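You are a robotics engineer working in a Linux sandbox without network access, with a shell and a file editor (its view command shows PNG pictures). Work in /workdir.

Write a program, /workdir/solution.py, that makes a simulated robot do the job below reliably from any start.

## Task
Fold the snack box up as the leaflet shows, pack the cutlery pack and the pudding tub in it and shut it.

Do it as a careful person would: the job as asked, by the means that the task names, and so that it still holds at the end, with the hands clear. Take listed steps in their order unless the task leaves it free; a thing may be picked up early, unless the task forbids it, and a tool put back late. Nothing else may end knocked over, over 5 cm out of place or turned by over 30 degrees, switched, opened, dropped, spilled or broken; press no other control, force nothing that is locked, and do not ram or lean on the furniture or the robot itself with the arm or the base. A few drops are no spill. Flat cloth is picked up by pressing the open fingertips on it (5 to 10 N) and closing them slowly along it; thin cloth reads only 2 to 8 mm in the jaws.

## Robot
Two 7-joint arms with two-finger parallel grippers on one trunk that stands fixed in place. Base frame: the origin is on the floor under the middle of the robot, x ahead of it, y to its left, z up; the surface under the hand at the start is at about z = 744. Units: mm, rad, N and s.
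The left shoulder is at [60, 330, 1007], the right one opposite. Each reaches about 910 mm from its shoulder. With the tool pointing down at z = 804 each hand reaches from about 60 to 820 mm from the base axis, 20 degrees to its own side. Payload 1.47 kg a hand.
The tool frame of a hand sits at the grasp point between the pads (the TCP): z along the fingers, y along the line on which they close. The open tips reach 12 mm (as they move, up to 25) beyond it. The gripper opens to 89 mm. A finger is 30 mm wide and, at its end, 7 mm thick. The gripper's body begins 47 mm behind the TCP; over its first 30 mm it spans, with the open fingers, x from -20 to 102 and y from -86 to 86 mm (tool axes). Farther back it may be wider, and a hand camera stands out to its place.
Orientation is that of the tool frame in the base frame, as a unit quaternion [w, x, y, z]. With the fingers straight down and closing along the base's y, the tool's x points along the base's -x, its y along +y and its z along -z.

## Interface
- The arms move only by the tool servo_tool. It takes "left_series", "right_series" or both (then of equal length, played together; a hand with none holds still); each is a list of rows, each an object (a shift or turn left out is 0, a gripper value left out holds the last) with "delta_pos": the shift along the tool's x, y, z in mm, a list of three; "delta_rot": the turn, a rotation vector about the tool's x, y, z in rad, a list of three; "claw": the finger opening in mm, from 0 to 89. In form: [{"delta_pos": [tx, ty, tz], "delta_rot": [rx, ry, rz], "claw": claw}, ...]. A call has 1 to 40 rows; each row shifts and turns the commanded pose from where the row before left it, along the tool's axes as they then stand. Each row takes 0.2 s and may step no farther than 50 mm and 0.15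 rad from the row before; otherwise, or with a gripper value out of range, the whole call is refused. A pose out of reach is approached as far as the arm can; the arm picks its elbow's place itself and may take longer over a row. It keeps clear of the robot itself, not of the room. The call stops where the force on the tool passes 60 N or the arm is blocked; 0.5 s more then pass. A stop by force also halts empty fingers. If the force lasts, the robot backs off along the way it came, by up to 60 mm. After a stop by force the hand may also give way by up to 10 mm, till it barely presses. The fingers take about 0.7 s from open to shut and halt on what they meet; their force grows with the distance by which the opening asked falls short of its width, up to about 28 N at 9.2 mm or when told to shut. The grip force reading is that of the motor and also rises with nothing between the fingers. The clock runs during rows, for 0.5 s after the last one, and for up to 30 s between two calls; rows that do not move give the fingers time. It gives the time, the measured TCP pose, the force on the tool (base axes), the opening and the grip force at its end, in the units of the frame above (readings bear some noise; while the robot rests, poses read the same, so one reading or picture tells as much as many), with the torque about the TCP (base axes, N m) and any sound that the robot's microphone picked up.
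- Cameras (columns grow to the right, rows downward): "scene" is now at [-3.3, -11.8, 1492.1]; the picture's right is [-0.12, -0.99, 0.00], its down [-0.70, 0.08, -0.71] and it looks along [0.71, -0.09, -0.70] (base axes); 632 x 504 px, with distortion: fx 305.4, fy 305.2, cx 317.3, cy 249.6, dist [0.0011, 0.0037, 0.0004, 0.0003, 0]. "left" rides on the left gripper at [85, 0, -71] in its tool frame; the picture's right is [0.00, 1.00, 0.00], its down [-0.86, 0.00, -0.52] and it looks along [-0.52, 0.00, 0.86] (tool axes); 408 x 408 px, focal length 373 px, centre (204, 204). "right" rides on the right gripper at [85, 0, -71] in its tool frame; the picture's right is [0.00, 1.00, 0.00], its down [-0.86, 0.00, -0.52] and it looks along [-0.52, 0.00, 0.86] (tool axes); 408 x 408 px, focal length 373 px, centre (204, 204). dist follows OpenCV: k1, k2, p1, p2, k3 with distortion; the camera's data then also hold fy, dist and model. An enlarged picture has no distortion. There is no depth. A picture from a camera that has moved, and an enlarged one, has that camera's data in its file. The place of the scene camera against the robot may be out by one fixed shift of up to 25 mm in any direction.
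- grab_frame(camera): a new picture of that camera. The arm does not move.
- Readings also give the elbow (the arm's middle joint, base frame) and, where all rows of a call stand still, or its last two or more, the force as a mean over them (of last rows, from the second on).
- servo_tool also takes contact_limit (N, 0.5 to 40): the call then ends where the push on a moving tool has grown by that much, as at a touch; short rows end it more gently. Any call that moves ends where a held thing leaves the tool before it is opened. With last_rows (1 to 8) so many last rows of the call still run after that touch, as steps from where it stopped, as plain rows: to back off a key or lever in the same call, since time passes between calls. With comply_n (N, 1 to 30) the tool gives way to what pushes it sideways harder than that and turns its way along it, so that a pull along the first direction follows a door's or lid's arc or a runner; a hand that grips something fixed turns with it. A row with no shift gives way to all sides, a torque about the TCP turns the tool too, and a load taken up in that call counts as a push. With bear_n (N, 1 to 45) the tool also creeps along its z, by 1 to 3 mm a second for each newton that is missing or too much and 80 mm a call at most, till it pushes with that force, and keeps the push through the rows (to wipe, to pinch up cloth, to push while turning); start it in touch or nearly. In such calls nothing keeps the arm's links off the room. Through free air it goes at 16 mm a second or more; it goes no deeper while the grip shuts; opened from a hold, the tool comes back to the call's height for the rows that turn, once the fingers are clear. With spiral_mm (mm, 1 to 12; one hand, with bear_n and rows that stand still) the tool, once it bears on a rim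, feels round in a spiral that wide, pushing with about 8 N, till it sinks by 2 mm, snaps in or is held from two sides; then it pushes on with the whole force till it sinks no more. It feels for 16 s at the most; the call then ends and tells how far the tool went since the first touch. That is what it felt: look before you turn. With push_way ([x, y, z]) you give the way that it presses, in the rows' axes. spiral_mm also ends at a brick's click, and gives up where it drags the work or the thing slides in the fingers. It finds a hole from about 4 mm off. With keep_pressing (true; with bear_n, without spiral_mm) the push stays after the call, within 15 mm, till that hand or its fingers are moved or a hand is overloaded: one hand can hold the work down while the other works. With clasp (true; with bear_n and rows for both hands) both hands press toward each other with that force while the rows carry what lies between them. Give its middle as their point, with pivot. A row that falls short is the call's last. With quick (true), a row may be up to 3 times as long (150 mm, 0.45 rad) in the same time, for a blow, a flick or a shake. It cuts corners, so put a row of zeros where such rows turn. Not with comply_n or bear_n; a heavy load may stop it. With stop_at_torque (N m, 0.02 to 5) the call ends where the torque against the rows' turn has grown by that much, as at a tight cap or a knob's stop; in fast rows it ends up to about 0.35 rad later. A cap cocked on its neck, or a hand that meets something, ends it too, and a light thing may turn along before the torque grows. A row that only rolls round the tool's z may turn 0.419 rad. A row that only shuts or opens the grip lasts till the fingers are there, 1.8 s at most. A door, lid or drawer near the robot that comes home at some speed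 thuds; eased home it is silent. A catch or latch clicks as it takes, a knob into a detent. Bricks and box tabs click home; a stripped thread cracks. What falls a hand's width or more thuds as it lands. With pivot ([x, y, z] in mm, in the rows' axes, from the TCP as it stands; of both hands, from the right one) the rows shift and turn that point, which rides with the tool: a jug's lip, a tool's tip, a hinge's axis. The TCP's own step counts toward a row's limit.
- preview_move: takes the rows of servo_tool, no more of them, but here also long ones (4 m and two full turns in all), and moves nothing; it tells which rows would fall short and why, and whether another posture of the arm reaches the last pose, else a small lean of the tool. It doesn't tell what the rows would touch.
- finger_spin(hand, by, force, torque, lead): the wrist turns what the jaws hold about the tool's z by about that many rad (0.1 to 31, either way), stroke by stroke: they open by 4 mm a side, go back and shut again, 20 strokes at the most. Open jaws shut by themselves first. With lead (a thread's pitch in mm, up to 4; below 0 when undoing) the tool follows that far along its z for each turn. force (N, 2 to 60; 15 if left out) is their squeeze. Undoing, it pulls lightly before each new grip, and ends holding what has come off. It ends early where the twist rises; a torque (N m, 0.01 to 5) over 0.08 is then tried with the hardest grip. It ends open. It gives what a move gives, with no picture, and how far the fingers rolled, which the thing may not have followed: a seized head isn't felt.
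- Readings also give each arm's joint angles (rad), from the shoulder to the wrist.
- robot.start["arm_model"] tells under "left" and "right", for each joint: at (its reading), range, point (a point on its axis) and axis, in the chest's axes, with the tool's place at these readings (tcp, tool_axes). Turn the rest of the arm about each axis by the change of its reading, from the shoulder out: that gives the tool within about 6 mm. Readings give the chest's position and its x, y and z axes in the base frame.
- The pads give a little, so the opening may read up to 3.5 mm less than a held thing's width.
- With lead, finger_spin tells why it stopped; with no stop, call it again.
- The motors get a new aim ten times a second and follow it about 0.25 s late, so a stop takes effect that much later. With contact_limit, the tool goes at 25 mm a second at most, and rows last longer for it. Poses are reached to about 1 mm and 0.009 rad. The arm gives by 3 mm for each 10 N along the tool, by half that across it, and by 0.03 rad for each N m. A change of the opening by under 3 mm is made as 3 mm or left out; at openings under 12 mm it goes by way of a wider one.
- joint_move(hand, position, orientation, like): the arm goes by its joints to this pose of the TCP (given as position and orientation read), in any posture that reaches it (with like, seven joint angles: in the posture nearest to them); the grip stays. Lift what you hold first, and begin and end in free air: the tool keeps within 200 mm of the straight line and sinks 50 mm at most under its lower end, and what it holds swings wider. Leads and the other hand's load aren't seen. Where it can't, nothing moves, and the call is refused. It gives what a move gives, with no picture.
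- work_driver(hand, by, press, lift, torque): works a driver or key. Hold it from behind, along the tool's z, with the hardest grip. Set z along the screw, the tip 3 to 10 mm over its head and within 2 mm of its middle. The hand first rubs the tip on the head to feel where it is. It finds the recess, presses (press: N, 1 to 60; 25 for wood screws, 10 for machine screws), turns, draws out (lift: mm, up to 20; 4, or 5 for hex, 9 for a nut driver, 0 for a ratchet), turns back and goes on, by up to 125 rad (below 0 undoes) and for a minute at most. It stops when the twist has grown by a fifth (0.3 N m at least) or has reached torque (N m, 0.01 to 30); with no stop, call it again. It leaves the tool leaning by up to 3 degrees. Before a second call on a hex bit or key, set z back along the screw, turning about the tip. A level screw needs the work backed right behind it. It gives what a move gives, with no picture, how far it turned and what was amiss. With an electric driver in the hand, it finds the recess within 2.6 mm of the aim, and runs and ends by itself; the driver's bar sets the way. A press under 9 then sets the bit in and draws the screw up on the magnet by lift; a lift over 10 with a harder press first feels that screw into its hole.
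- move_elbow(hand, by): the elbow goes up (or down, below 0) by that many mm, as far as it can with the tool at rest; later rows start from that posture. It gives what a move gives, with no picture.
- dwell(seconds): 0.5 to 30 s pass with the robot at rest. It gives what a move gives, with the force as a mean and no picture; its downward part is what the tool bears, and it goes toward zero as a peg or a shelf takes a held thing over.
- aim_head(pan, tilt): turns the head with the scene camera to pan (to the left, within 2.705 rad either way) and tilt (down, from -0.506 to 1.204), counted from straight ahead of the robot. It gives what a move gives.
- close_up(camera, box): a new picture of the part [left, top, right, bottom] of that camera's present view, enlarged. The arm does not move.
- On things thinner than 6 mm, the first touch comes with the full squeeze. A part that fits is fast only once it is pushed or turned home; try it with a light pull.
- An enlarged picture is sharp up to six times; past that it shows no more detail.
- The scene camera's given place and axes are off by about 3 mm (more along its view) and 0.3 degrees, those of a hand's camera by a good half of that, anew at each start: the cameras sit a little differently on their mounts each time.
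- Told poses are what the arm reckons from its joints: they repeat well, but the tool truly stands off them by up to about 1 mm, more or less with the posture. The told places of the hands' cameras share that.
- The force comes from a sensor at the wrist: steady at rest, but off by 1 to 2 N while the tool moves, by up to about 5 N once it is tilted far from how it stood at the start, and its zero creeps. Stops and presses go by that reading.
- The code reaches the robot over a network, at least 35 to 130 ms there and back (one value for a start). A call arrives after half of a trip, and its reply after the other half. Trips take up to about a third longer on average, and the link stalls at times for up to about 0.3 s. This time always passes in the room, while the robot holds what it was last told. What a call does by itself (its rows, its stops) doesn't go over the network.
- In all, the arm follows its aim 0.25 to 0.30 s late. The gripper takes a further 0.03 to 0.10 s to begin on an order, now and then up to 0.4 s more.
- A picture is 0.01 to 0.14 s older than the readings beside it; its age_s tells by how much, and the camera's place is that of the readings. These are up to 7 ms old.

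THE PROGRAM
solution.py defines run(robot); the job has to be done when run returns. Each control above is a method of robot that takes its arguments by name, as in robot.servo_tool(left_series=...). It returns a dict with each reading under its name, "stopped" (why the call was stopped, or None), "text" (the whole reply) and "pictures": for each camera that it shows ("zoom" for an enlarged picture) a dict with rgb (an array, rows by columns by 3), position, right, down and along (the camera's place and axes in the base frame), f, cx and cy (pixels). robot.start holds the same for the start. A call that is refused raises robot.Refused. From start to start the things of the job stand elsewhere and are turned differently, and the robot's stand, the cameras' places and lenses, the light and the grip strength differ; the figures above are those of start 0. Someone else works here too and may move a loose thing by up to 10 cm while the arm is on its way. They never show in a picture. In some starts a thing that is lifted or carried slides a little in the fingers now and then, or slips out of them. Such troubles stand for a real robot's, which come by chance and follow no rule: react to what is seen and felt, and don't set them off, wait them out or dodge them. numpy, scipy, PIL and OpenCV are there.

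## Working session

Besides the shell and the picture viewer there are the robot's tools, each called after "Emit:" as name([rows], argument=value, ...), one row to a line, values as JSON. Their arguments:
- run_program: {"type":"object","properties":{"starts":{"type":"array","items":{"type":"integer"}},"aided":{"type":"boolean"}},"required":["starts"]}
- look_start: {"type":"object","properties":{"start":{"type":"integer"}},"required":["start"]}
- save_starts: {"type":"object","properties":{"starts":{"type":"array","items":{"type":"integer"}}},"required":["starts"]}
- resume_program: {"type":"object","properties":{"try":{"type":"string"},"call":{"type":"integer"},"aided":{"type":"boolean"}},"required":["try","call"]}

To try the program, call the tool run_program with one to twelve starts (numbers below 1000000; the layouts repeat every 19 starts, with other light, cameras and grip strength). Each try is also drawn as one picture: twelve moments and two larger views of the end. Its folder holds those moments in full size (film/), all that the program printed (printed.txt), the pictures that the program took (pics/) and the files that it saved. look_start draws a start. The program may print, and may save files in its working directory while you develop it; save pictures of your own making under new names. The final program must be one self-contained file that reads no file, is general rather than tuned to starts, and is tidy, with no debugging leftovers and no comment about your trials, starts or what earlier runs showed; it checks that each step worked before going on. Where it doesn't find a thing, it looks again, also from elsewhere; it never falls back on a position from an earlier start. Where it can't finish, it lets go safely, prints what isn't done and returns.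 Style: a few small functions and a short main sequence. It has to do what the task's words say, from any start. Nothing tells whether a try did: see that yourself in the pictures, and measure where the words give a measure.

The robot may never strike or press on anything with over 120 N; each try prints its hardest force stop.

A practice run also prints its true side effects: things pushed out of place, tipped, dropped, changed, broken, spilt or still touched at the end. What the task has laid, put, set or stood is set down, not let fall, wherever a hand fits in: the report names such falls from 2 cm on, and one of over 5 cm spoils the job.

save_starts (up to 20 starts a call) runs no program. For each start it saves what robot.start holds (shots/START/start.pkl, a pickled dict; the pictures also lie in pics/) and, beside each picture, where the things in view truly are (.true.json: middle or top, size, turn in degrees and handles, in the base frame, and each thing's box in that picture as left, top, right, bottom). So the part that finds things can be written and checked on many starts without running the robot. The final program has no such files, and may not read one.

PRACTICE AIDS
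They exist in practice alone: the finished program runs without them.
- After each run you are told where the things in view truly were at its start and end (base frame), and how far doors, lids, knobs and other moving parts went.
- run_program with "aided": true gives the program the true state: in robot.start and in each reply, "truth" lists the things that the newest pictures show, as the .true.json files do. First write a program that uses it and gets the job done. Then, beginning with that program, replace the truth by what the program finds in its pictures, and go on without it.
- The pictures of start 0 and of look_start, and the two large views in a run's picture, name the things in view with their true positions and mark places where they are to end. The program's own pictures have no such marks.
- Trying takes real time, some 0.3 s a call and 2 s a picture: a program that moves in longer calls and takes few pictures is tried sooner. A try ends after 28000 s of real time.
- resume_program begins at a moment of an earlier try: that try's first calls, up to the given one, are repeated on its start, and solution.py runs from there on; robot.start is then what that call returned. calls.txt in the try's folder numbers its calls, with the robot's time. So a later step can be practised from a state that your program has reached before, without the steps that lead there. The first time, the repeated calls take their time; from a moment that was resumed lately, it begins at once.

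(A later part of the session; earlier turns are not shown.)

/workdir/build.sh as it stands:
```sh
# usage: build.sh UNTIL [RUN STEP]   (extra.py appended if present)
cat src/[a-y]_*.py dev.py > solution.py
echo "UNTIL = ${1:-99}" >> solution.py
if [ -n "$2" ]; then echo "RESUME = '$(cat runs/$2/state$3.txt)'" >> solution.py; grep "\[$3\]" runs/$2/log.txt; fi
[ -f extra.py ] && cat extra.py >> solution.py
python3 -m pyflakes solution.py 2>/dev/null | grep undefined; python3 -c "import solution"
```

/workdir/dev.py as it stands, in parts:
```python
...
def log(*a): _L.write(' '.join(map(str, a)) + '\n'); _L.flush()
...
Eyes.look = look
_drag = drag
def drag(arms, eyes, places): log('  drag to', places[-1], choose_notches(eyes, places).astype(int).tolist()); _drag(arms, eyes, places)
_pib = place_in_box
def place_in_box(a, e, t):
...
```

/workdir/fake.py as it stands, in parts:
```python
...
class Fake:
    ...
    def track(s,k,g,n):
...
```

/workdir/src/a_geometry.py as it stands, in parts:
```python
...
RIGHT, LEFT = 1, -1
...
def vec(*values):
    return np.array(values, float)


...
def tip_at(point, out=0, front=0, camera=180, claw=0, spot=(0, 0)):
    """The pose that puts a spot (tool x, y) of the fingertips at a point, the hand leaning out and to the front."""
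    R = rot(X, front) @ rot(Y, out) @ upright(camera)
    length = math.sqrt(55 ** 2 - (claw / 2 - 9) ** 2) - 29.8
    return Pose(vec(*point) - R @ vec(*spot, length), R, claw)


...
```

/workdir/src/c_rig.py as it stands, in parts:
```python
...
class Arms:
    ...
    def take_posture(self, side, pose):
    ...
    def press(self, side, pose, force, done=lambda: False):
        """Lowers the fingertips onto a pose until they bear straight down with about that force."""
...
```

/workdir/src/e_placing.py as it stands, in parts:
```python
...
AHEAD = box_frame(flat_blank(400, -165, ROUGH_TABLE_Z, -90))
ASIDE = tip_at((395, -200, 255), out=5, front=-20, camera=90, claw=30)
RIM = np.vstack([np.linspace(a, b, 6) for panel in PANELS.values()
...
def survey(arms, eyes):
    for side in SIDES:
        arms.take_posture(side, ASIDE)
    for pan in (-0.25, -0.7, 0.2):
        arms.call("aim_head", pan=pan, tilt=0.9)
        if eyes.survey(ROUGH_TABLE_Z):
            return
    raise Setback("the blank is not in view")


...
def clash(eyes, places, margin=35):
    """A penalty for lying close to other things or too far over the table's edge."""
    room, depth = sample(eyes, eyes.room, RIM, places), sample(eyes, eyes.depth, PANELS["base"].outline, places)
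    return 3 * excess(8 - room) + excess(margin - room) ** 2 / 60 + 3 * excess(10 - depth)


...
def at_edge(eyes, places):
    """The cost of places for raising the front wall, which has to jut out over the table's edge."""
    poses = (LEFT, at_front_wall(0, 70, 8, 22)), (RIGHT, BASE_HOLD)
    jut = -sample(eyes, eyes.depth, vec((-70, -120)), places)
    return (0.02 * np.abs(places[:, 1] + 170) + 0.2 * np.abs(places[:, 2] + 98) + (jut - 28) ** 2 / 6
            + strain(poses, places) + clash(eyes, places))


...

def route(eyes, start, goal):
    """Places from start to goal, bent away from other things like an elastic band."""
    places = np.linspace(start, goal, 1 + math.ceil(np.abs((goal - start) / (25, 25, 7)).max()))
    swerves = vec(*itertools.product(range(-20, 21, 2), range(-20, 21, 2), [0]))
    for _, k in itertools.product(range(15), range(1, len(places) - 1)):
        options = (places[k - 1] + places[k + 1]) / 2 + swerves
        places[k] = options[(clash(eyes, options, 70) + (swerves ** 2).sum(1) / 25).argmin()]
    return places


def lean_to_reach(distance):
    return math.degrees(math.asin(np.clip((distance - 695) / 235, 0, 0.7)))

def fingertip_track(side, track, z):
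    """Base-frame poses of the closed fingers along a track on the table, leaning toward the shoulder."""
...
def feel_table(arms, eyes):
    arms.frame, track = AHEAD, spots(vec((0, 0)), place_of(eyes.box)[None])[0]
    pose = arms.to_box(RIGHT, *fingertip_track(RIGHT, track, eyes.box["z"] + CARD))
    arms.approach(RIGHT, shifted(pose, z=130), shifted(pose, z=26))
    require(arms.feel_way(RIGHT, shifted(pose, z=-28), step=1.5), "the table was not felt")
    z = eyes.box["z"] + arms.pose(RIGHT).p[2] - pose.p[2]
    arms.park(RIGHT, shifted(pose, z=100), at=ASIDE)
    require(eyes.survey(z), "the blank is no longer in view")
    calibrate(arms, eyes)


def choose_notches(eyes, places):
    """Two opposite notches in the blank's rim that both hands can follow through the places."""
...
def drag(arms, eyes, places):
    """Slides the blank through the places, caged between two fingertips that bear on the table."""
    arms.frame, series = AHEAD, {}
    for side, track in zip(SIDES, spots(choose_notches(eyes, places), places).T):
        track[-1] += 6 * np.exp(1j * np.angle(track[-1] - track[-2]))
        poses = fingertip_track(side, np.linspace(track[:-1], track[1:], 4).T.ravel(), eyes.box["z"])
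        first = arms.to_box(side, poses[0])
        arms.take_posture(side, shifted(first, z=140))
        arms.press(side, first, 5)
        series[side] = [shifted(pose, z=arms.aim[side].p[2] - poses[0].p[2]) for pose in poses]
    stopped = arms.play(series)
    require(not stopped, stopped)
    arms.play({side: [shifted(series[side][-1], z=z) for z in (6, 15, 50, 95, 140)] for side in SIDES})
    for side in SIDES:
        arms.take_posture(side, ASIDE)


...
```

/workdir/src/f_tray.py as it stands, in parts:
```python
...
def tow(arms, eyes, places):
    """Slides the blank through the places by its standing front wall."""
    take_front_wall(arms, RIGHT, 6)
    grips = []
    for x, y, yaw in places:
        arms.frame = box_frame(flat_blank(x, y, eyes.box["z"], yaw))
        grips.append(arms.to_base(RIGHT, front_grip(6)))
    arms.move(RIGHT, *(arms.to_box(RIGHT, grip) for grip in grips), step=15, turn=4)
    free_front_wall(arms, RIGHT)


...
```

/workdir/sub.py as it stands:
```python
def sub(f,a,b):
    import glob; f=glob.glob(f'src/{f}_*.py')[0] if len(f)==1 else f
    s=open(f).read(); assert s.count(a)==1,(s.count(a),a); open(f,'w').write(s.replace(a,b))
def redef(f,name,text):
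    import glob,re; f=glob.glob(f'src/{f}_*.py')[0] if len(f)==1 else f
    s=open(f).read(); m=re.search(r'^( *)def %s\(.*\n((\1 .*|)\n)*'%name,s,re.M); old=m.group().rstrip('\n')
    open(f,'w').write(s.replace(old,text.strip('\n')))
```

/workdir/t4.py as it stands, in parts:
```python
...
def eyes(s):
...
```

View /workdir/m.png

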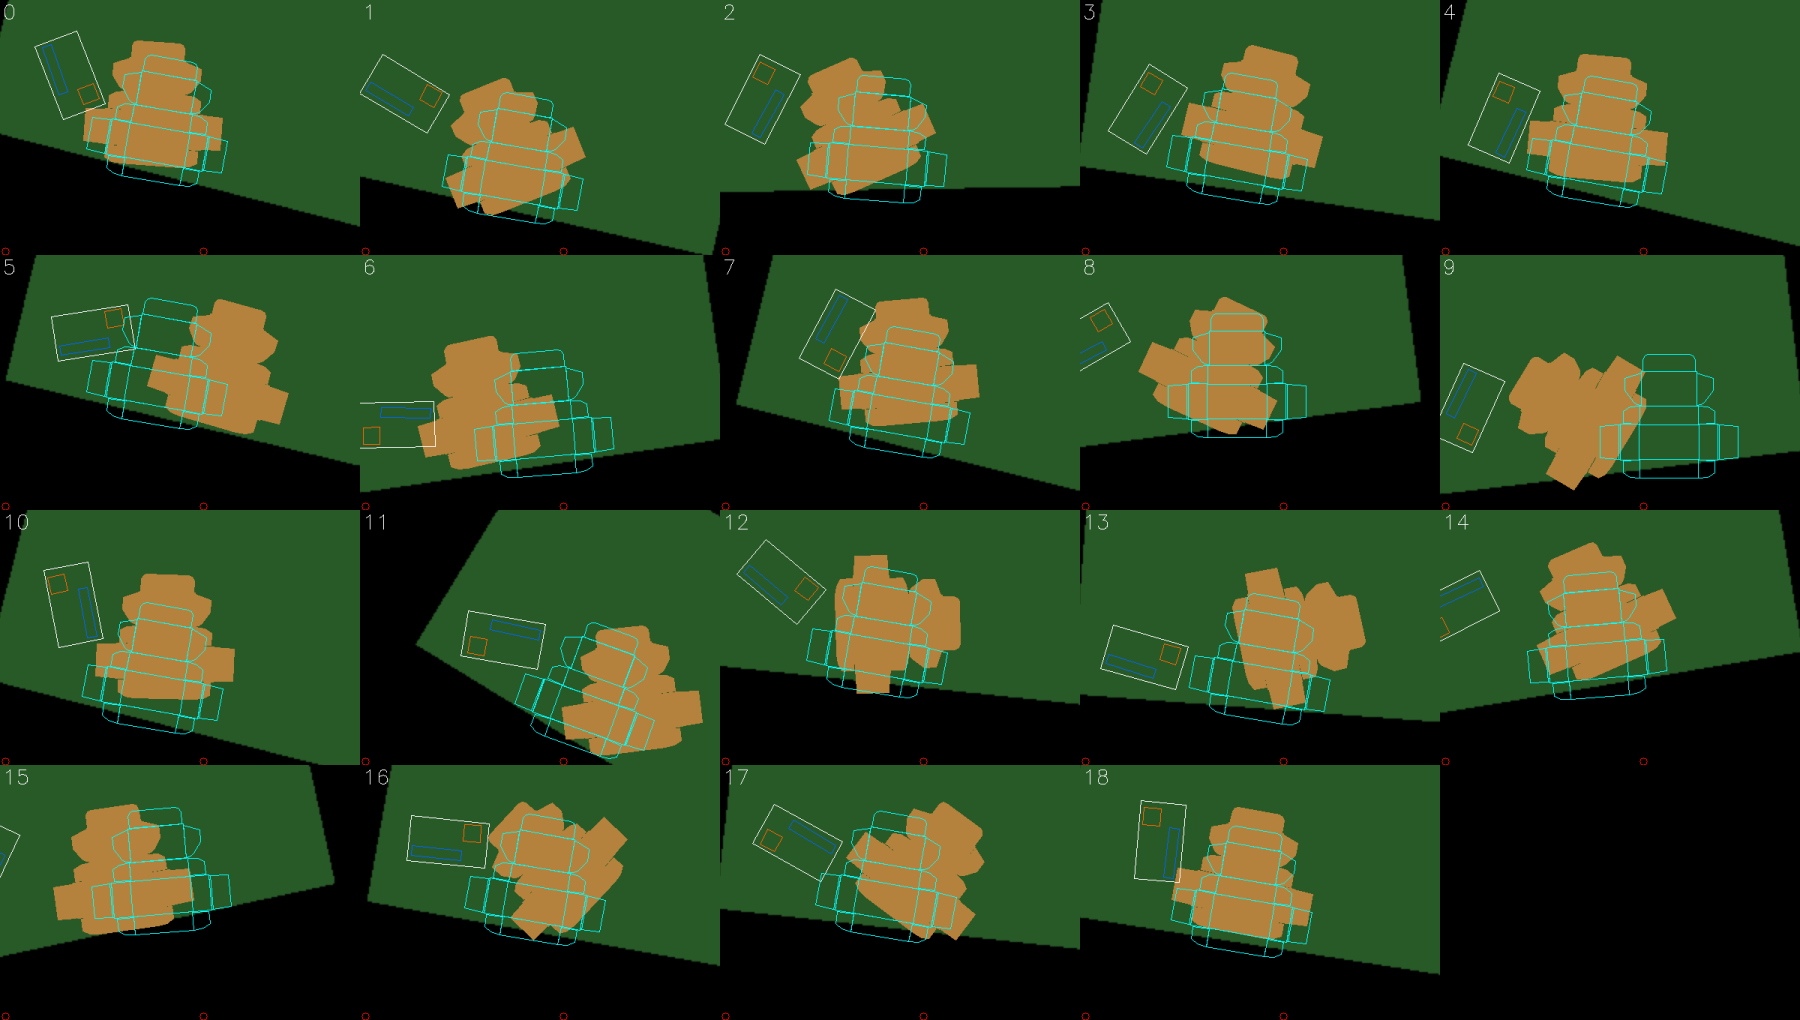

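```bash
cd /workdir && cat > p.py <<'E'
from sub import *
sub('e',"ASIDE = tip_at((395, -200, 255), out=5, front=-20, camera=90, claw=30)",
"""ASIDE = {RIGHT: tip_at((395, -200, 255), out=5, front=-20, camera=90, claw=30),
         LEFT: tip_at((370, -125, 125), out=5, front=-20, camera=90, claw=30)}""")
s=open('src/e_placing.py').read()
s=s.replace("arms.take_posture(side, ASIDE)","arms.take_posture(side, ASIDE[side])").replace("at=ASIDE)","at=ASIDE[RIGHT])")
open('src/e_placing.py','w').write(s)
sub('e',"(jut - 28) ** 2 / 6","(jut - 34) ** 2 / 20")
redef('e','route','''
def route(eyes, start, goal):
    """Closely spaced places from start to goal, bent away from other things like an elastic band."""
    places = np.linspace(start, goal, 1 + math.ceil(np.abs((goal - start) / (25, 25, 7)).max()))
    swerves = vec(*itertools.product(range(-20, 21, 2), range(-20, 21, 2), [0]))
    for _, k in itertools.product(range(15), range(1, len(places) - 1)):
        options = (places[k - 1] + places[k + 1]) / 2 + swerves
        places[k] = options[(clash(eyes, options, 60) + (swerves ** 2).sum(1) / 12).argmin()]
    travel = np.append(0, np.linalg.norm(np.diff(places, axis=0) * (1, 1, 3), axis=1).cumsum())
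    marks = np.linspace(0, travel[-1], 2 + int(travel[-1] / 4))
    return np.column_stack([np.interp(marks, travel, column) for column in places.T])
''')
sub('e',"""        track[-1] += 6 * np.exp(1j * np.angle(track[-1] - track[-2]))
        poses = fingertip_track(side, np.linspace(track[:-1], track[1:], 4).T.ravel(), eyes.box["z"])
""","""        overrun = track[-1] + vec(4, 8) * np.exp(1j * np.angle(track[-1] - track[-2]))
        poses = fingertip_track(side, np.append(track, overrun), eyes.box["z"])
""")
sub('e',"arms.press(side, first, 5)","arms.press(side, first, 11)")
sub('f',"for x, y, yaw in places:","for x, y, yaw in places[::-3][::-1]:")
sub('dev.py',"""_drag = drag
def drag(arms, eyes, places): log('  drag to', places[-1], choose_notches(eyes, places).astype(int).tolist()); _drag(arms, eyes, places)
""","""_route = route
def route(eyes, a, b): r = _route(eyes, a, b); log('  route to', b, len(r), int(choose_notches(eyes, r)[0][1])); return r
""")
E
python3 p.py; sh build.sh 4
```

```text
(no output)
```

Emit:
run_program(starts=[7,13,6,11,9,18,12,15], aided=true)

```text
start 7: the program ran to its end; ended at 477 s after 281 calls; force stops 0; side effects: none; picture: runs/069_start7/film.png
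truly, at the start (base frame, mm): snack box middle [558.0, -281.0, 737.0], turned -85.0 degrees; cutlery pack middle [785.0, -23.0, 753.0], turned 151.0 degrees; snack box inside top [562.0, -280.0, 738.0], turned -85.0 degrees; pudding tub middle [649.0, -35.0, 763.0], turned 62.0 degrees; snack box left inner wall middle [540.0, -83.0, 737.0], turned to 0.0 degrees (shut 90.0, open 0.0); snack box left wall top middle [543.0, -116.0, 737.0], turned to 0.0 degrees (shut 90.0, open 0.0); snack box left front ear middle [459.0, -165.0, 737.0], turned to -0.0 degrees (shut 90.0, open 0.0); snack box left outer wall middle [546.0, -149.0, 737.0], turned to -0.1 degrees (shut 90.0, open 0.0); snack box front wall middle [469.0, -289.0, 737.0], turned to -0.0 degrees (shut 90.0, open 0.0); snack box right front ear middle [481.0, -413.0, 737.0], turned to 0.0 degrees (shut 90.0, open 0.0); snack box left back ear middle [634.0, -149.0, 737.0], turned to -0.0 degrees (shut 90.0, open 0.0); snack box right outer wall middle [570.0, -412.0, 737.0], turned to 0.0 degrees (shut 90.0, open 0.0); snack box right wall top middle [573.0, -445.0, 737.0], turned to -0.0 degrees (shut 90.0, open 0.0); white kitchen board middle [735.0, -42.0, 741.0], turned 62.0 degrees; snack box right inner wall middle [576.0, -478.0, 737.0], turned to -0.0 degrees (shut 90.0, open 0.0); snack box right back ear middle [657.0, -397.0, 737.0], turned to -0.0 degrees (shut 90.0, open 0.0)
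truly, at the end (base frame, mm): snack box middle [495.0, -279.0, 737.0], turned -95.0 degrees; cutlery pack middle [766.0, -64.0, 753.0], turned 139.0 degrees; snack box inside top [499.0, -279.0, 738.0], turned -95.0 degrees; pudding tub middle [630.0, -50.0, 763.0], turned 51.0 degrees; snack box right inner wall middle [480.0, -477.0, 737.0], turned to 0.2 degrees (shut 90.0, open 0.0); snack box left inner wall middle [511.0, -82.0, 737.0], turned to 0.1 degrees (shut 90.0, open 0.0); snack box right front ear middle [424.0, -398.0, 766.0], turned to -1.0 degrees (shut 90.0, open 0.0); snack box left front ear middle [443.0, -150.0, 766.0], turned to -1.0 degrees (shut 90.0, open 0.0); snack box right wall top middle [482.0, -444.0, 737.0], turned to 0.4 degrees (shut 90.0, open 0.0); snack box left wall top middle [508.0, -114.0, 737.0], turned to -0.1 degrees (shut 90.0, open 0.0); snack box right outer wall middle [485.0, -411.0, 737.0], turned to 0.0 degrees (shut 90.0, open 0.0); snack box left outer wall middle [506.0, -148.0, 737.0], turned to 0.0 degrees (shut 90.0, open 0.0); snack box right back ear middle [573.0, -410.0, 737.0], turned to 1.0 degrees (shut 90.0, open 0.0); snack box left back ear middle [593.0, -162.0, 737.0], turned to 0.0 degrees (shut 90.0, open 0.0); white kitchen board middle [714.0, -73.0, 741.0], turned 51.0 degrees; snack box front wall middle [434.0, -274.0, 767.0], turned to 84.1 degrees (shut 90.0, open 0.0)
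truly, parts that move: snack box left inner wall turns from 90 (shut) to 0 (open) degrees: 0 at the start, 0 to 0.1 on the way, 0.1 at the end; snack box left wall top turns from 90 (shut) to 0 (open) degrees: 0 at the start, -0.2 to 0 on the way, -0.1 at the end; snack box left front ear turns from 90 (shut) to 0 (open) degrees: -0 at the start, -13.6 to -0 on the way, -1 at the end; snack box left outer wall turns from 90 (shut) to 0 (open) degrees: -0.1 at the start, -0.3 to 0.1 on the way, 0 at the end; snack box front wall turns from 90 (shut) to 0 (open) degrees: -0 at the start, -2.9 to 144.7 on the way, 84.1 at the end; snack box right front ear turns from 90 (shut) to 0 (open) degrees: 0 at the start, -13.6 to 0 on the way, -1 at the end; snack box left back ear turns from 90 (shut) to 0 (open) degrees: -0 at the start, -0 to -0 on the way, 0 at the end; snack box right outer wall turns from 90 (shut) to 0 (open) degrees: 0 at the start, 0 to 0 on the way, 0 at the end
Trying to slide the blank to the table's edge: the blank does not follow the fingers.
Trying to slide the blank to the table's edge: the blank does not follow the fingers.

start 13: the program ran to its end; ended at 205 s after 96 calls; force stops 0; side effects: none; picture: runs/069_start13/film.png
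truly, at the start (base frame, mm): snack box middle [571.0, -302.0, 734.0], turned -168.0 degrees; cutlery pack middle [478.0, 179.0, 750.0], turned -108.0 degrees; snack box inside top [572.0, -306.0, 735.0], turned -168.0 degrees; pudding tub middle [518.0, 48.0, 759.0], turned 164.0 degrees; white kitchen board middle [507.0, 134.0, 737.0], turned 164.0 degrees; snack box right inner wall middle [377.0, -342.0, 734.0], turned to -0.0 degrees (shut 90.0, open 0.0); snack box right wall top middle [409.0, -335.0, 734.0], turned to -0.0 degrees (shut 90.0, open 0.0); snack box right front ear middle [432.0, -241.0, 734.0], turned to -0.0 degrees (shut 90.0, open 0.0); snack box right outer wall middle [442.0, -329.0, 734.0], turned to -0.0 degrees (shut 90.0, open 0.0); snack box right back ear middle [467.0, -413.0, 734.0], turned to 0.0 degrees (shut 90.0, open 0.0); snack box front wall middle [553.0, -215.0, 734.0], turned to 0.0 degrees (shut 90.0, open 0.0); snack box right lid wing middle [494.0, -501.0, 734.0], turned to 0.0 degrees (shut 90.0, open 0.0); snack box back wall middle [589.0, -390.0, 734.0], turned to -0.0 degrees (shut 90.0, open 0.0)
truly, at the end (base frame, mm): snack box middle [490.0, -265.0, 735.0], turned -100.0 degrees; cutlery pack middle [478.0, 179.0, 750.0], turned -108.0 degrees; snack box inside top [494.0, -266.0, 736.0], turned -100.0 degrees; pudding tub middle [518.0, 48.0, 759.0], turned 164.0 degrees; white kitchen board middle [507.0, 134.0, 737.0], turned 164.0 degrees; snack box left inner wall middle [525.0, -70.0, 735.0], turned to 0.0 degrees (shut 90.0, open 0.0); snack box right inner wall middle [454.0, -460.0, 735.0], turned to -0.0 degrees (shut 90.0, open 0.0); snack box left front ear middle [451.0, -132.0,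 764.0], turned to -1.1 degrees (shut 90.0, open 0.0); snack box right front ear middle [406.0, -377.0, 764.0], turned to -1.1 degrees (shut 90.0, open 0.0); snack box left wall top middle [519.0, -103.0, 735.0], turned to 0.0 degrees (shut 90.0, open 0.0); snack box right wall top middle [460.0, -428.0, 735.0], turned to 0.0 degrees (shut 90.0, open 0.0); snack box left outer wall middle [513.0, -136.0, 735.0], turned to 0.0 degrees (shut 90.0, open 0.0); snack box right outer wall middle [466.0, -395.0, 735.0], turned to 0.0 degrees (shut 90.0, open 0.0); snack box right back ear middle [554.0, -403.0, 735.0], turned to 0.0 degrees (shut 90.0, open 0.0); snack box left back ear middle [599.0, -159.0, 735.0], turned to 0.0 degrees (shut 90.0, open 0.0); snack box front wall middle [429.0, -254.0, 765.0], turned to 84.1 degrees (shut 90.0, open 0.0)
truly, parts that move: snack box right inner wall turns from 90 (shut) to 0 (open) degrees: -0 at the start, -0 to -0 on the way, -0 at the end; snack box right wall top turns from 90 (shut) to 0 (open) degrees: -0 at the start, -0 to -0 on the way, 0 at the end; snack box right front ear turns from 90 (shut) to 0 (open) degrees: -0 at the start, -14.2 to -0 on the way, -1.1 at the end; snack box right outer wall turns from 90 (shut) to 0 (open) degrees: -0 at the start, -0 to -0 on the way, 0 at the end; snack box right back ear turns from 90 (shut) to 0 (open) degrees: 0 at the start, 0 to 0 on the way, 0 at the end; snack box front wall turns from 90 (shut) to 0 (open) degrees: 0 at the start, 0 to 144.9 on the way, 84.1 at the end; snack box right lid wing turns from 90 (shut) to 0 (open) degrees: 0 at the start, 0 to 0 on the way, 0 at the end; snack box back wall turns from 90 (shut) to 0 (open) degrees: -0 at the start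, -0 to -0 on the way, -0 at the end

start 6: the program ran to its end; ended at 164 s after 83 calls; force stops 0; side effects: none; picture: runs/069_start6/film.png
truly, at the start (base frame, mm): snack box middle [428.0, -80.0, 743.0], turned -77.0 degrees; cutlery pack middle [473.0, 196.0, 760.0], turned 89.0 degrees; snack box inside top [432.0, -79.0, 744.0], turned -77.0 degrees; pudding tub middle [396.0, 310.0, 768.0], turned 1.0 degrees; snack box right outer wall middle [457.0, -209.0, 743.0], turned to 0.0 degrees (shut 90.0, open 0.0); snack box back wall middle [516.0, -61.0, 743.0], turned to 0.0 degrees (shut 90.0, open 0.0); snack box front wall middle [341.0, -100.0, 743.0], turned to -0.0 degrees (shut 90.0, open 0.0); snack box right back ear middle [541.0, -182.0, 743.0], turned to 0.0 degrees (shut 90.0, open 0.0); snack box right wall top middle [465.0, -242.0, 743.0], turned to -0.0 degrees (shut 90.0, open 0.0); snack box right front ear middle [370.0, -221.0, 743.0], turned to -0.0 degrees (shut 90.0, open 0.0); white kitchen board middle [432.0, 230.0, 747.0], turned 1.0 degrees; snack box right inner wall middle [472.0, -274.0, 743.0], turned to -0.0 degrees (shut 90.0, open 0.0); snack box left inner wall middle [385.0, 113.0, 743.0], turned to -0.0 degrees (shut 90.0, open 0.0); snack box lid middle [602.0, -41.0, 743.0], turned to -0.0 degrees (shut 90.0, open 0.0); snack box left outer wall middle [399.0, 48.0, 743.0], turned to 0.0 degrees (shut 90.0, open 0.0); snack box left wall top middle [392.0, 81.0, 743.0], turned to -0.0 degrees (shut 90.0, open 0.0)
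truly, at the end (base frame, mm): snack box middle [398.0, -331.0, 743.0], turned -83.0 degrees; cutlery pack middle [465.0, -35.0, 760.0], turned 89.0 degrees; snack box inside top [402.0, -331.0, 744.0], turned -83.0 degrees; pudding tub middle [390.0, 79.0, 768.0], turned 1.0 degrees; snack box left front ear middle [296.0, -218.0, 743.0], turned to 0.0 degrees (shut 90.0, open 0.0); snack box front wall middle [309.0, -341.0, 743.0], turned to -0.0 degrees (shut 90.0, open 0.0); snack box left outer wall middle [383.0, -200.0, 743.0], turned to -0.0 degrees (shut 90.0, open 0.0); snack box left wall top middle [379.0, -167.0, 743.0], turned to -0.0 degrees (shut 90.0, open 0.0); snack box right wall top middle [417.0, -495.0, 743.0], turned to 0.0 degrees (shut 90.0, open 0.0); snack box right inner wall middle [420.0, -528.0, 743.0], turned to 0.0 degrees (shut 90.0, open 0.0); snack box right outer wall middle [413.0, -462.0, 743.0], turned to 0.0 degrees (shut 90.0, open 0.0); snack box left inner wall middle [375.0, -134.0, 743.0], turned to 0.0 degrees (shut 90.0, open 0.0); snack box right back ear middle [499.0, -445.0, 743.0], turned to 0.0 degrees (shut 90.0, open 0.0); snack box right front ear middle [325.0, -465.0, 743.0], turned to 0.0 degrees (shut 90.0, open 0.0); snack box left back ear middle [471.0, -198.0, 743.0], turned to 0.0 degrees (shut 90.0, open 0.0); snack box right lid wing middle [589.0, -426.0, 743.0], turned to 0.0 degrees (shut 90.0, open 0.0)
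truly, parts that move: snack box right outer wall turns from 90 (shut) to 0 (open) degrees: 0 at the start, 0 to 0 on the way, 0 at the end; snack box back wall turns from 90 (shut) to 0 (open) degrees: 0 at the start, 0 to 0 on the way, 0 at the end; snack box front wall turns from 90 (shut) to 0 (open) degrees: -0 at the start, -0 to -0 on the way, -0 at the end; snack box right back ear turns from 90 (shut) to 0 (open) degrees: 0 at the start, 0 to 0 on the way, 0 at the end; snack box right wall top turns from 90 (shut) to 0 (open) degrees: -0 at the start, -0 to -0 on the way, 0 at the end; snack box right front ear turns from 90 (shut) to 0 (open) degrees: -0 at the start, -0 to -0 on the way, 0 at the end; snack box right inner wall turns from 90 (shut) to 0 (open) degrees: -0 at the start, -0 to -0 on the way, 0 at the end; snack box left inner wall turns from 90 (shut) to 0 (open) degrees: -0 at the start, -0 to -0 on the way, 0 at the end
Trying to raise the front wall: the left hand fell short.
Trying to raise the front wall: the left hand fell short.
Trying to raise the front wall: the left hand fell short.

start 11: the program ran to its end; ended at 131 s after 81 calls; force stops 0; side effects: none; picture: runs/069_start11/film.png
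truly, at the start (base frame, mm): snack box middle [315.0, -558.0, 750.0], turned -83.0 degrees; cutlery pack middle [599.0, -169.0, 765.0], turned 78.0 degrees; pudding tub middle [544.0, -43.0, 775.0], turned -10.0 degrees; white kitchen board middle [565.0, -128.0, 753.0], turned -10.0 degrees; snack box right front ear middle [243.0, -692.0, 750.0], turned to -0.0 degrees (shut 90.0, open 0.0); snack box front wall middle [226.0, -569.0, 750.0], turned to 0.0 degrees (shut 90.0, open 0.0); snack box right outer wall middle [332.0, -689.0, 750.0], turned to -0.0 degrees (shut 90.0, open 0.0); snack box right wall top middle [336.0, -722.0, 750.0], turned to -0.0 degrees (shut 90.0, open 0.0); snack box right inner wall middle [340.0, -754.0, 750.0], turned to 0.0 degrees (shut 90.0, open 0.0); snack box left inner wall middle [290.0, -361.0, 750.0], turned to 0.0 degrees (shut 90.0, open 0.0); snack box left lid wing middle [478.0, -420.0, 750.0], turned to 0.0 degrees (shut 90.0, open 0.0); snack box right back ear middle [418.0, -670.0, 750.0], turned to 0.0 degrees (shut 90.0, open 0.0); snack box left back ear middle [386.0, -423.0, 750.0], turned to 0.0 degrees (shut 90.0, open 0.0); snack box left wall top middle [294.0, -394.0, 750.0], turned to 0.0 degrees (shut 90.0, open 0.0)
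truly, at the end (base frame, mm): snack box middle [311.0, -538.0, 750.0], turned -86.0 degrees; cutlery pack middle [599.0, -169.0, 765.0], turned 78.0 degrees; snack box inside top [315.0, -538.0, 751.0], turned -86.0 degrees; pudding tub middle [544.0, -43.0, 775.0], turned -10.0 degrees; snack box left back ear middle [389.0, -408.0, 750.0], turned to 0.0 degrees (shut 90.0, open 0.0); snack box left outer wall middle [301.0, -407.0, 750.0], turned to 0.0 degrees (shut 90.0, open 0.0); snack box back wall middle [400.0, -532.0, 750.0], turned to -0.0 degrees (shut 90.0, open 0.0); snack box left wall top middle [299.0, -374.0, 750.0], turned to -0.0 degrees (shut 90.0, open 0.0); snack box left lid wing middle [481.0, -410.0, 750.0], turned to 0.0 degrees (shut 90.0, open 0.0); snack box left inner wall middle [296.0, -341.0, 750.0], turned to -0.0 degrees (shut 90.0, open 0.0); snack box lid middle [488.0, -526.0, 750.0], turned to 0.0 degrees (shut 90.0, open 0.0); snack box left front ear middle [214.0, -421.0, 750.0], turned to 0.0 degrees (shut 90.0, open 0.0); snack box front wall middle [222.0, -545.0, 750.0], turned to 0.0 degrees (shut 90.0, open 0.0); snack box right back ear middle [407.0, -656.0, 750.0], turned to -0.0 degrees (shut 90.0, open 0.0); snack box right outer wall middle [320.0, -670.0, 750.0], turned to 0.0 degrees (shut 90.0, open 0.0); snack box tuck flap middle [573.0, -520.0, 750.0], turned to 0.0 degrees (shut 90.0, open 0.0)
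truly, parts that move: snack box right front ear turns from 90 (shut) to 0 (open) degrees: -0 at the start, -0 to -0 on the way, 0 at the end; snack box front wall turns from 90 (shut) to 0 (open) degrees: 0 at the start, 0 to 0 on the way, 0 at the end; snack box right outer wall turns from 90 (shut) to 0 (open) degrees: -0 at the start, -0 to -0 on the way, 0 at the end; snack box right wall top turns from 90 (shut) to 0 (open) degrees: -0 at the start, -0 to -0 on the way, 0 at the end; snack box right inner wall turns from 90 (shut) to 0 (open) degrees: 0 at the start, 0 to 0 on the way, 0 at the end; snack box left inner wall turns from 90 (shut) to 0 (open) degrees: 0 at the start, 0 to 0 on the way, -0 at the end; snack box left lid wing turns from 90 (shut) to 0 (open) degrees: 0 at the start, 0 to 0 on the way, 0 at the end; snack box right back ear turns from 90 (shut) to 0 (open) degrees: 0 at the start, 0 to 0 on the way, -0 at the end
Trying to find the table's height: the blank is no longer in view.
Trying to slide the blank to the table's edge: it found no way there; nothing moved.
Trying to slide the blank to the table's edge: it found no way there; nothing moved.
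Trying to slide the blank to the table's edge: it found no way there; nothing moved.

start 9: the program ran to its end; ended at 199 s after 105 calls; force stops 0; side effects: none; picture: runs/069_start9/film.png
truly, at the start (base frame, mm): snack box middle [439.0, -170.0, 742.0], turned -31.0 degrees; cutlery pack middle [537.0, 278.0, 758.0], turned 154.0 degrees; snack box inside top [441.0, -166.0, 743.0], turned -31.0 degrees; pudding tub middle [401.0, 256.0, 767.0], turned 66.0 degrees; snack box right outer wall middle [553.0, -237.0, 742.0], turned to -0.0 degrees (shut 90.0, open 0.0); snack box right wall top middle [581.0, -254.0, 742.0], turned to -0.0 degrees (shut 90.0, open 0.0); snack box right front ear middle [501.0, -309.0, 742.0], turned to -0.0 degrees (shut 90.0, open 0.0); snack box right back ear middle [591.0, -158.0, 742.0], turned to 0.0 degrees (shut 90.0, open 0.0); snack box right inner wall middle [609.0, -271.0, 742.0], turned to 0.0 degrees (shut 90.0, open 0.0); snack box front wall middle [393.0, -247.0, 742.0], turned to 0.0 degrees (shut 90.0, open 0.0); white kitchen board middle [489.0, 255.0, 745.0], turned 66.0 degrees; snack box back wall middle [485.0, -93.0, 742.0], turned to -0.0 degrees (shut 90.0, open 0.0); snack box right lid wing middle [630.0, -75.0, 742.0], turned to 0.0 degrees (shut 90.0, open 0.0); snack box lid middle [530.0, -17.0, 742.0], turned to 0.0 degrees (shut 90.0, open 0.0); snack box left outer wall middle [326.0, -102.0, 742.0], turned to -0.0 degrees (shut 90.0, open 0.0); snack box left front ear middle [287.0, -182.0, 742.0], turned to -0.0 degrees (shut 90.0, open 0.0)
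truly, at the end (base frame, mm): snack box middle [404.0, -435.0, 742.0], turned -84.0 degrees; cutlery pack middle [537.0, 278.0, 758.0], turned 154.0 degrees; pudding tub middle [401.0, 256.0, 767.0], turned 66.0 degrees; snack box left front ear middle [304.0, -320.0, 742.0], turned to 0.0 degrees (shut 90.0, open 0.0); snack box left inner wall middle [384.0, -238.0, 742.0], turned to 0.0 degrees (shut 90.0, open 0.0); snack box front wall middle [315.0, -444.0, 742.0], turned to 0.0 degrees (shut 90.0, open 0.0); snack box right inner wall middle [423.0, -632.0, 742.0], turned to 0.0 degrees (shut 90.0, open 0.0); snack box right wall top middle [420.0, -599.0, 742.0], turned to -0.0 degrees (shut 90.0, open 0.0); snack box right outer wall middle [417.0, -566.0, 742.0], turned to 0.0 degrees (shut 90.0, open 0.0); snack box right front ear middle [328.0, -567.0, 742.0], turned to 0.0 degrees (shut 90.0, open 0.0); snack box left lid wing middle [571.0, -302.0, 742.0], turned to 0.0 degrees (shut 90.0, open 0.0); snack box right lid wing middle [594.0, -532.0, 742.0], turned to 0.0 degrees (shut 90.0, open 0.0); snack box lid middle [581.0, -417.0, 742.0], turned to -0.0 degrees (shut 90.0, open 0.0); yellow teacloth middle [722.0, -685.0, 767.0], its own corners [[722.0, -654.0, 742.0], [821.0, -715.0, 742.0], [745.0, -624.0, 742.0], [610.0, -711.0, 742.0]], 17% lying open
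truly, parts that move: snack box right outer wall turns from 90 (shut) to 0 (open) degrees: -0 at the start, -0 to -0 on the way, 0 at the end; snack box right wall top turns from 90 (shut) to 0 (open) degrees: -0 at the start, -0 to -0 on the way, -0 at the end; snack box right front ear turns from 90 (shut) to 0 (open) degrees: -0 at the start, -0 to -0 on the way, 0 at the end; snack box right back ear turns from 90 (shut) to 0 (open) degrees: 0 at the start, 0 to 0 on the way, 0 at the end; snack box right inner wall turns from 90 (shut) to 0 (open) degrees: 0 at the start, 0 to 0 on the way, 0 at the end; snack box front wall turns from 90 (shut) to 0 (open) degrees: 0 at the start, 0 to 0 on the way, 0 at the end; snack box back wall turns from 90 (shut) to 0 (open) degrees: -0 at the start, -0 to -0 on the way, 0 at the end; snack box right lid wing turns from 90 (shut) to 0 (open) degrees: 0 at the start, 0 to 0 on the way, 0 at the end
Trying to raise the front wall: the left hand fell short.
Trying to raise the front wall: the left hand fell short.
Trying to raise the front wall: the left hand fell short.

start 18: the program ran to its end; ended at 196 s after 96 calls; force stops 0; side effects: none; picture: runs/069_start18/film.png
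truly, at the start (base frame, mm): snack box middle [558.0, -193.0, 742.0], turned -101.0 degrees; cutlery pack middle [705.0, 44.0, 759.0], turned -7.0 degrees; snack box inside top [562.0, -194.0, 743.0], turned -101.0 degrees; pudding tub middle [826.0, 109.0, 768.0], turned -95.0 degrees; snack box right front ear middle [448.0, -298.0, 742.0], turned to -0.0 degrees (shut 90.0, open 0.0); snack box front wall middle [470.0, -176.0, 742.0], turned to -0.0 degrees (shut 90.0, open 0.0); snack box right outer wall middle [533.0, -322.0, 742.0], turned to 0.0 degrees (shut 90.0, open 0.0); snack box right wall top middle [527.0, -355.0, 742.0], turned to -0.0 degrees (shut 90.0, open 0.0); snack box right inner wall middle [520.0, -387.0, 742.0], turned to -0.0 degrees (shut 90.0, open 0.0); snack box left front ear middle [495.0, -54.0, 742.0], turned to 0.0 degrees (shut 90.0, open 0.0); snack box right back ear middle [621.0, -332.0, 742.0], turned to 0.0 degrees (shut 90.0, open 0.0); snack box back wall middle [646.0, -210.0, 742.0], turned to 0.0 degrees (shut 90.0, open 0.0); snack box left inner wall middle [595.0, 2.0, 742.0], turned to -0.1 degrees (shut 90.0, open 0.0); snack box left outer wall middle [583.0, -63.0, 742.0], turned to 0.1 degrees (shut 90.0, open 0.0); snack box left wall top middle [589.0, -31.0, 742.0], turned to -0.2 degrees (shut 90.0, open 0.0); snack box left back ear middle [668.0, -87.0, 742.0], turned to 0.0 degrees (shut 90.0, open 0.0)
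truly, at the end (base frame, mm): snack box middle [526.0, -220.0, 742.0], turned -95.0 degrees; cutlery pack middle [703.0, 55.0, 757.0], turned -10.0 degrees; snack box inside top [530.0, -220.0, 743.0], turned -95.0 degrees; pudding tub middle [828.0, 112.0, 767.0], turned -98.0 degrees; snack box right inner wall middle [507.0, -417.0, 742.0], turned to 0.0 degrees (shut 90.0, open 0.0); snack box left inner wall middle [544.0, -22.0, 742.0], turned to -0.1 degrees (shut 90.0, open 0.0); snack box right front ear middle [452.0, -338.0, 771.0], turned to -1.1 degrees (shut 90.0, open 0.0); snack box left front ear middle [475.0, -90.0, 771.0], turned to -1.1 degrees (shut 90.0, open 0.0); snack box right wall top middle [510.0, -384.0, 742.0], turned to 0.0 degrees (shut 90.0, open 0.0); snack box left wall top middle [541.0, -55.0, 742.0], turned to -0.1 degrees (shut 90.0, open 0.0); snack box right outer wall middle [513.0, -351.0, 742.0], turned to 0.0 degrees (shut 90.0, open 0.0); snack box left outer wall middle [538.0, -88.0, 742.0], turned to 0.1 degrees (shut 90.0, open 0.0); snack box right back ear middle [601.0, -352.0, 742.0], turned to 0.0 degrees (shut 90.0, open 0.0); snack box left back ear middle [625.0, -104.0, 742.0], turned to 0.0 degrees (shut 90.0, open 0.0); white kitchen board middle [744.0, 89.0, 745.0], turned -98.0 degrees; snack box front wall middle [464.0, -214.0, 773.0], turned to 83.8 degrees (shut 90.0, open 0.0)
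truly, parts that move: snack box right front ear turns from 90 (shut) to 0 (open) degrees: -0 at the start, -8 to -0 on the way, -1.1 at the end; snack box front wall turns from 90 (shut) to 0 (open) degrees: -0 at the start, -2 to 141.8 on the way, 83.8 at the end; snack box right outer wall turns from 90 (shut) to 0 (open) degrees: 0 at the start, 0 to 0.1 on the way, 0 at the end; snack box right wall top turns from 90 (shut) to 0 (open) degrees: -0 at the start, -0 to -0 on the way, 0 at the end; snack box right inner wall turns from 90 (shut) to 0 (open) degrees: -0 at the start, -0 to -0 on the way, 0 at the end; snack box left front ear turns from 90 (shut) to 0 (open) degrees: 0 at the start, -8 to 0.1 on the way, -1.1 at the end; snack box right back ear turns from 90 (shut) to 0 (open) degrees: 0 at the start, -0.1 to 0 on the way, 0 at the end; snack box back wall turns from 90 (shut) to 0 (open) degrees: 0 at the start, 0 to 0.1 on the way, -0 at the end

start 12: the program ran to its end; ended at 250 s after 121 calls; force stops 0; side effects: none; picture: runs/069_start12/film.png
truly, at the start (base frame, mm): snack box middle [617.0, -158.0, 746.0], turned -179.0 degrees; cutlery pack middle [749.0, 197.0, 762.0], turned -130.0 degrees; snack box inside top [617.0, -162.0, 747.0], turned -179.0 degrees; pudding tub middle [736.0, 60.0, 771.0], turned 142.0 degrees; snack box right inner wall middle [419.0, -161.0, 746.0], turned to -0.0 degrees (shut 90.0, open 0.0); snack box right wall top middle [451.0, -160.0, 746.0], turned to -0.0 degrees (shut 90.0, open 0.0); snack box right outer wall middle [485.0, -160.0, 746.0], turned to -0.0 degrees (shut 90.0, open 0.0); snack box right back ear middle [493.0, -248.0, 746.0], turned to 0.0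 degrees (shut 90.0, open 0.0); snack box right lid wing middle [503.0, -339.0, 746.0], turned to 0.0 degrees (shut 90.0, open 0.0); snack box right front ear middle [491.0, -72.0, 746.0], turned to -0.0 degrees (shut 90.0, open 0.0); snack box back wall middle [618.0, -248.0, 746.0], turned to -0.0 degrees (shut 90.0, open 0.0); snack box lid middle [619.0, -336.0, 746.0], turned to 0.0 degrees (shut 90.0, open 0.0); snack box front wall middle [616.0, -69.0, 746.0], turned to 0.0 degrees (shut 90.0, open 0.0); snack box tuck flap middle [620.0, -421.0, 746.0], turned to -0.0 degrees (shut 90.0, open 0.0); snack box left back ear middle [742.0, -245.0, 746.0], turned to 0.0 degrees (shut 90.0, open 0.0)
truly, at the end (base frame, mm): snack box middle [539.0, -175.0, 746.0], turned -95.0 degrees; cutlery pack middle [749.0, 197.0, 762.0], turned -130.0 degrees; snack box inside top [543.0, -176.0, 747.0], turned -95.0 degrees; pudding tub middle [736.0, 60.0, 771.0], turned 142.0 degrees; snack box right inner wall middle [522.0, -373.0, 746.0], turned to -0.0 degrees (shut 90.0, open 0.0); snack box left inner wall middle [556.0, 22.0, 747.0], turned to 0.0 degrees (shut 90.0, open 0.0); snack box right front ear middle [467.0, -294.0, 776.0], turned to -0.9 degrees (shut 90.0, open 0.0); snack box left front ear middle [488.0, -46.0, 776.0], turned to -0.9 degrees (shut 90.0, open 0.0); snack box right wall top middle [525.0, -340.0, 746.0], turned to 0.0 degrees (shut 90.0, open 0.0); snack box left wall top middle [554.0, -11.0, 746.0], turned to 0.2 degrees (shut 90.0, open 0.0); snack box right outer wall middle [528.0, -307.0, 746.0], turned to 0.0 degrees (shut 90.0, open 0.0); snack box left outer wall middle [551.0, -44.0, 746.0], turned to 0.1 degrees (shut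 90.0, open 0.0); snack box left back ear middle [638.0, -59.0, 746.0], turned to 0.1 degrees (shut 90.0, open 0.0); snack box right back ear middle [616.0, -307.0, 746.0], turned to 0.0 degrees (shut 90.0, open 0.0); white kitchen board middle [759.0, 144.0, 749.0], turned 142.0 degrees; snack box front wall middle [478.0, -170.0, 777.0], turned to 83.9 degrees (shut 90.0, open 0.0)
truly, parts that move: snack box right inner wall turns from 90 (shut) to 0 (open) degrees: -0 at the start, -0 to -0 on the way, -0 at the end; snack box right wall top turns from 90 (shut) to 0 (open) degrees: -0 at the start, -0 to -0 on the way, 0 at the end; snack box right outer wall turns from 90 (shut) to 0 (open) degrees: -0 at the start, -0 to -0 on the way, 0 at the end; snack box right back ear turns from 90 (shut) to 0 (open) degrees: 0 at the start, 0 to 0 on the way, 0 at the end; snack box right lid wing turns from 90 (shut) to 0 (open) degrees: 0 at the start, 0 to 0 on the way, 0 at the end; snack box right front ear turns from 90 (shut) to 0 (open) degrees: -0 at the start, -10.7 to -0 on the way, -0.9 at the end; snack box back wall turns from 90 (shut) to 0 (open) degrees: -0 at the start, -0 to -0 on the way, -0 at the end; snack box lid turns from 90 (shut) to 0 (open) degrees: 0 at the start, 0 to 0 on the way, 0 at the end

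start 15: the program ran to its end; ended at 184 s after 83 calls; force stops 0; side effects: none; picture: runs/069_start15/film.png
truly, at the start (base frame, mm): snack box middle [568.0, -64.0, 751.0], turned -82.0 degrees; cutlery pack middle [631.0, 383.0, 766.0], turned -27.0 degrees; snack box inside top [572.0, -63.0, 752.0], turned -82.0 degrees; pudding tub middle [767.0, 402.0, 776.0], turned -115.0 degrees; snack box front wall middle [479.0, -76.0, 751.0], turned to 0.0 degrees (shut 90.0, open 0.0); snack box left front ear middle [464.0, 48.0, 751.0], turned to -0.0 degrees (shut 90.0, open 0.0); white kitchen board middle [679.0, 405.0, 754.0], turned -115.0 degrees; snack box right front ear middle [497.0, -199.0, 751.0], turned to -0.0 degrees (shut 90.0, open 0.0); snack box left outer wall middle [550.0, 67.0, 751.0], turned to -0.0 degrees (shut 90.0, open 0.0); snack box left wall top middle [545.0, 100.0, 751.0], turned to 0.0 degrees (shut 90.0, open 0.0); snack box left inner wall middle [541.0, 133.0, 751.0], turned to 0.0 degrees (shut 90.0, open 0.0); snack box right outer wall middle [586.0, -194.0, 751.0], turned to 0.0 degrees (shut 90.0, open 0.0); snack box back wall middle [656.0, -51.0, 751.0], turned to -0.0 degrees (shut 90.0, open 0.0); snack box right wall top middle [590.0, -227.0, 751.0], turned to 0.0 degrees (shut 90.0, open 0.0); snack box left back ear middle [638.0, 72.0, 751.0], turned to 0.0 degrees (shut 90.0, open 0.0); snack box right inner wall middle [595.0, -260.0, 751.0], turned to 0.0 degrees (shut 90.0, open 0.0)
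truly, at the end (base frame, mm): snack box middle [585.0, -40.0, 751.0], turned -95.0 degrees; cutlery pack middle [631.0, 383.0, 766.0], turned -27.0 degrees; snack box inside top [589.0, -40.0, 752.0], turned -95.0 degrees; pudding tub middle [767.0, 402.0, 776.0], turned -115.0 degrees; snack box right inner wall middle [568.0, -238.0, 751.0], turned to 0.0 degrees (shut 90.0, open 0.0); snack box left inner wall middle [602.0, 157.0, 751.0], turned to -0.0 degrees (shut 90.0, open 0.0); snack box left front ear middle [531.0, 89.0, 779.0], turned to -7.8 degrees (shut 90.0, open 0.0); snack box right front ear middle [510.0, -158.0, 779.0], turned to -7.8 degrees (shut 90.0, open 0.0); snack box right wall top middle [571.0, -205.0, 751.0], turned to 0.0 degrees (shut 90.0, open 0.0); snack box left wall top middle [599.0, 125.0, 751.0], turned to 0.0 degrees (shut 90.0, open 0.0); snack box left outer wall middle [597.0, 91.0, 751.0], turned to -0.0 degrees (shut 90.0, open 0.0); snack box right outer wall middle [574.0, -172.0, 751.0], turned to 0.4 degrees (shut 90.0, open 0.0); white kitchen board middle [679.0, 405.0, 754.0], turned -115.0 degrees; snack box left back ear middle [683.0, 76.0, 751.0], turned to 0.0 degrees (shut 90.0, open 0.0); snack box right back ear middle [662.0, -172.0, 751.0], turned to 0.4 degrees (shut 90.0, open 0.0); snack box front wall middle [524.0, -35.0, 781.0], turned to 84.0 degrees (shut 90.0, open 0.0)
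truly, parts that move: snack box front wall turns from 90 (shut) to 0 (open) degrees: 0 at the start, 0 to 146.3 on the way, 84 at the end; snack box left front ear turns from 90 (shut) to 0 (open) degrees: -0 at the start, -19.6 to -0 on the way, -7.8 at the end; snack box right front ear turns from 90 (shut) to 0 (open) degrees: -0 at the start, -19.6 to -0 on the way, -7.8 at the end; snack box left outer wall turns from 90 (shut) to 0 (open) degrees: -0 at the start, -0 to -0 on the way, -0 at the end; snack box left wall top turns from 90 (shut) to 0 (open) degrees: 0 at the start, 0 to 0 on the way, 0 at the end; snack box left inner wall turns from 90 (shut) to 0 (open) degrees: 0 at the start, 0 to 0 on the way, -0 at the end; snack box right outer wall turns from 90 (shut) to 0 (open) degrees: 0 at the start, 0 to 0.4 on the way, 0.4 at the end; snack box back wall turns from 90 (shut) to 0 (open) degrees: -0 at the start, -0 to -0 on the way, -0 at the end
```

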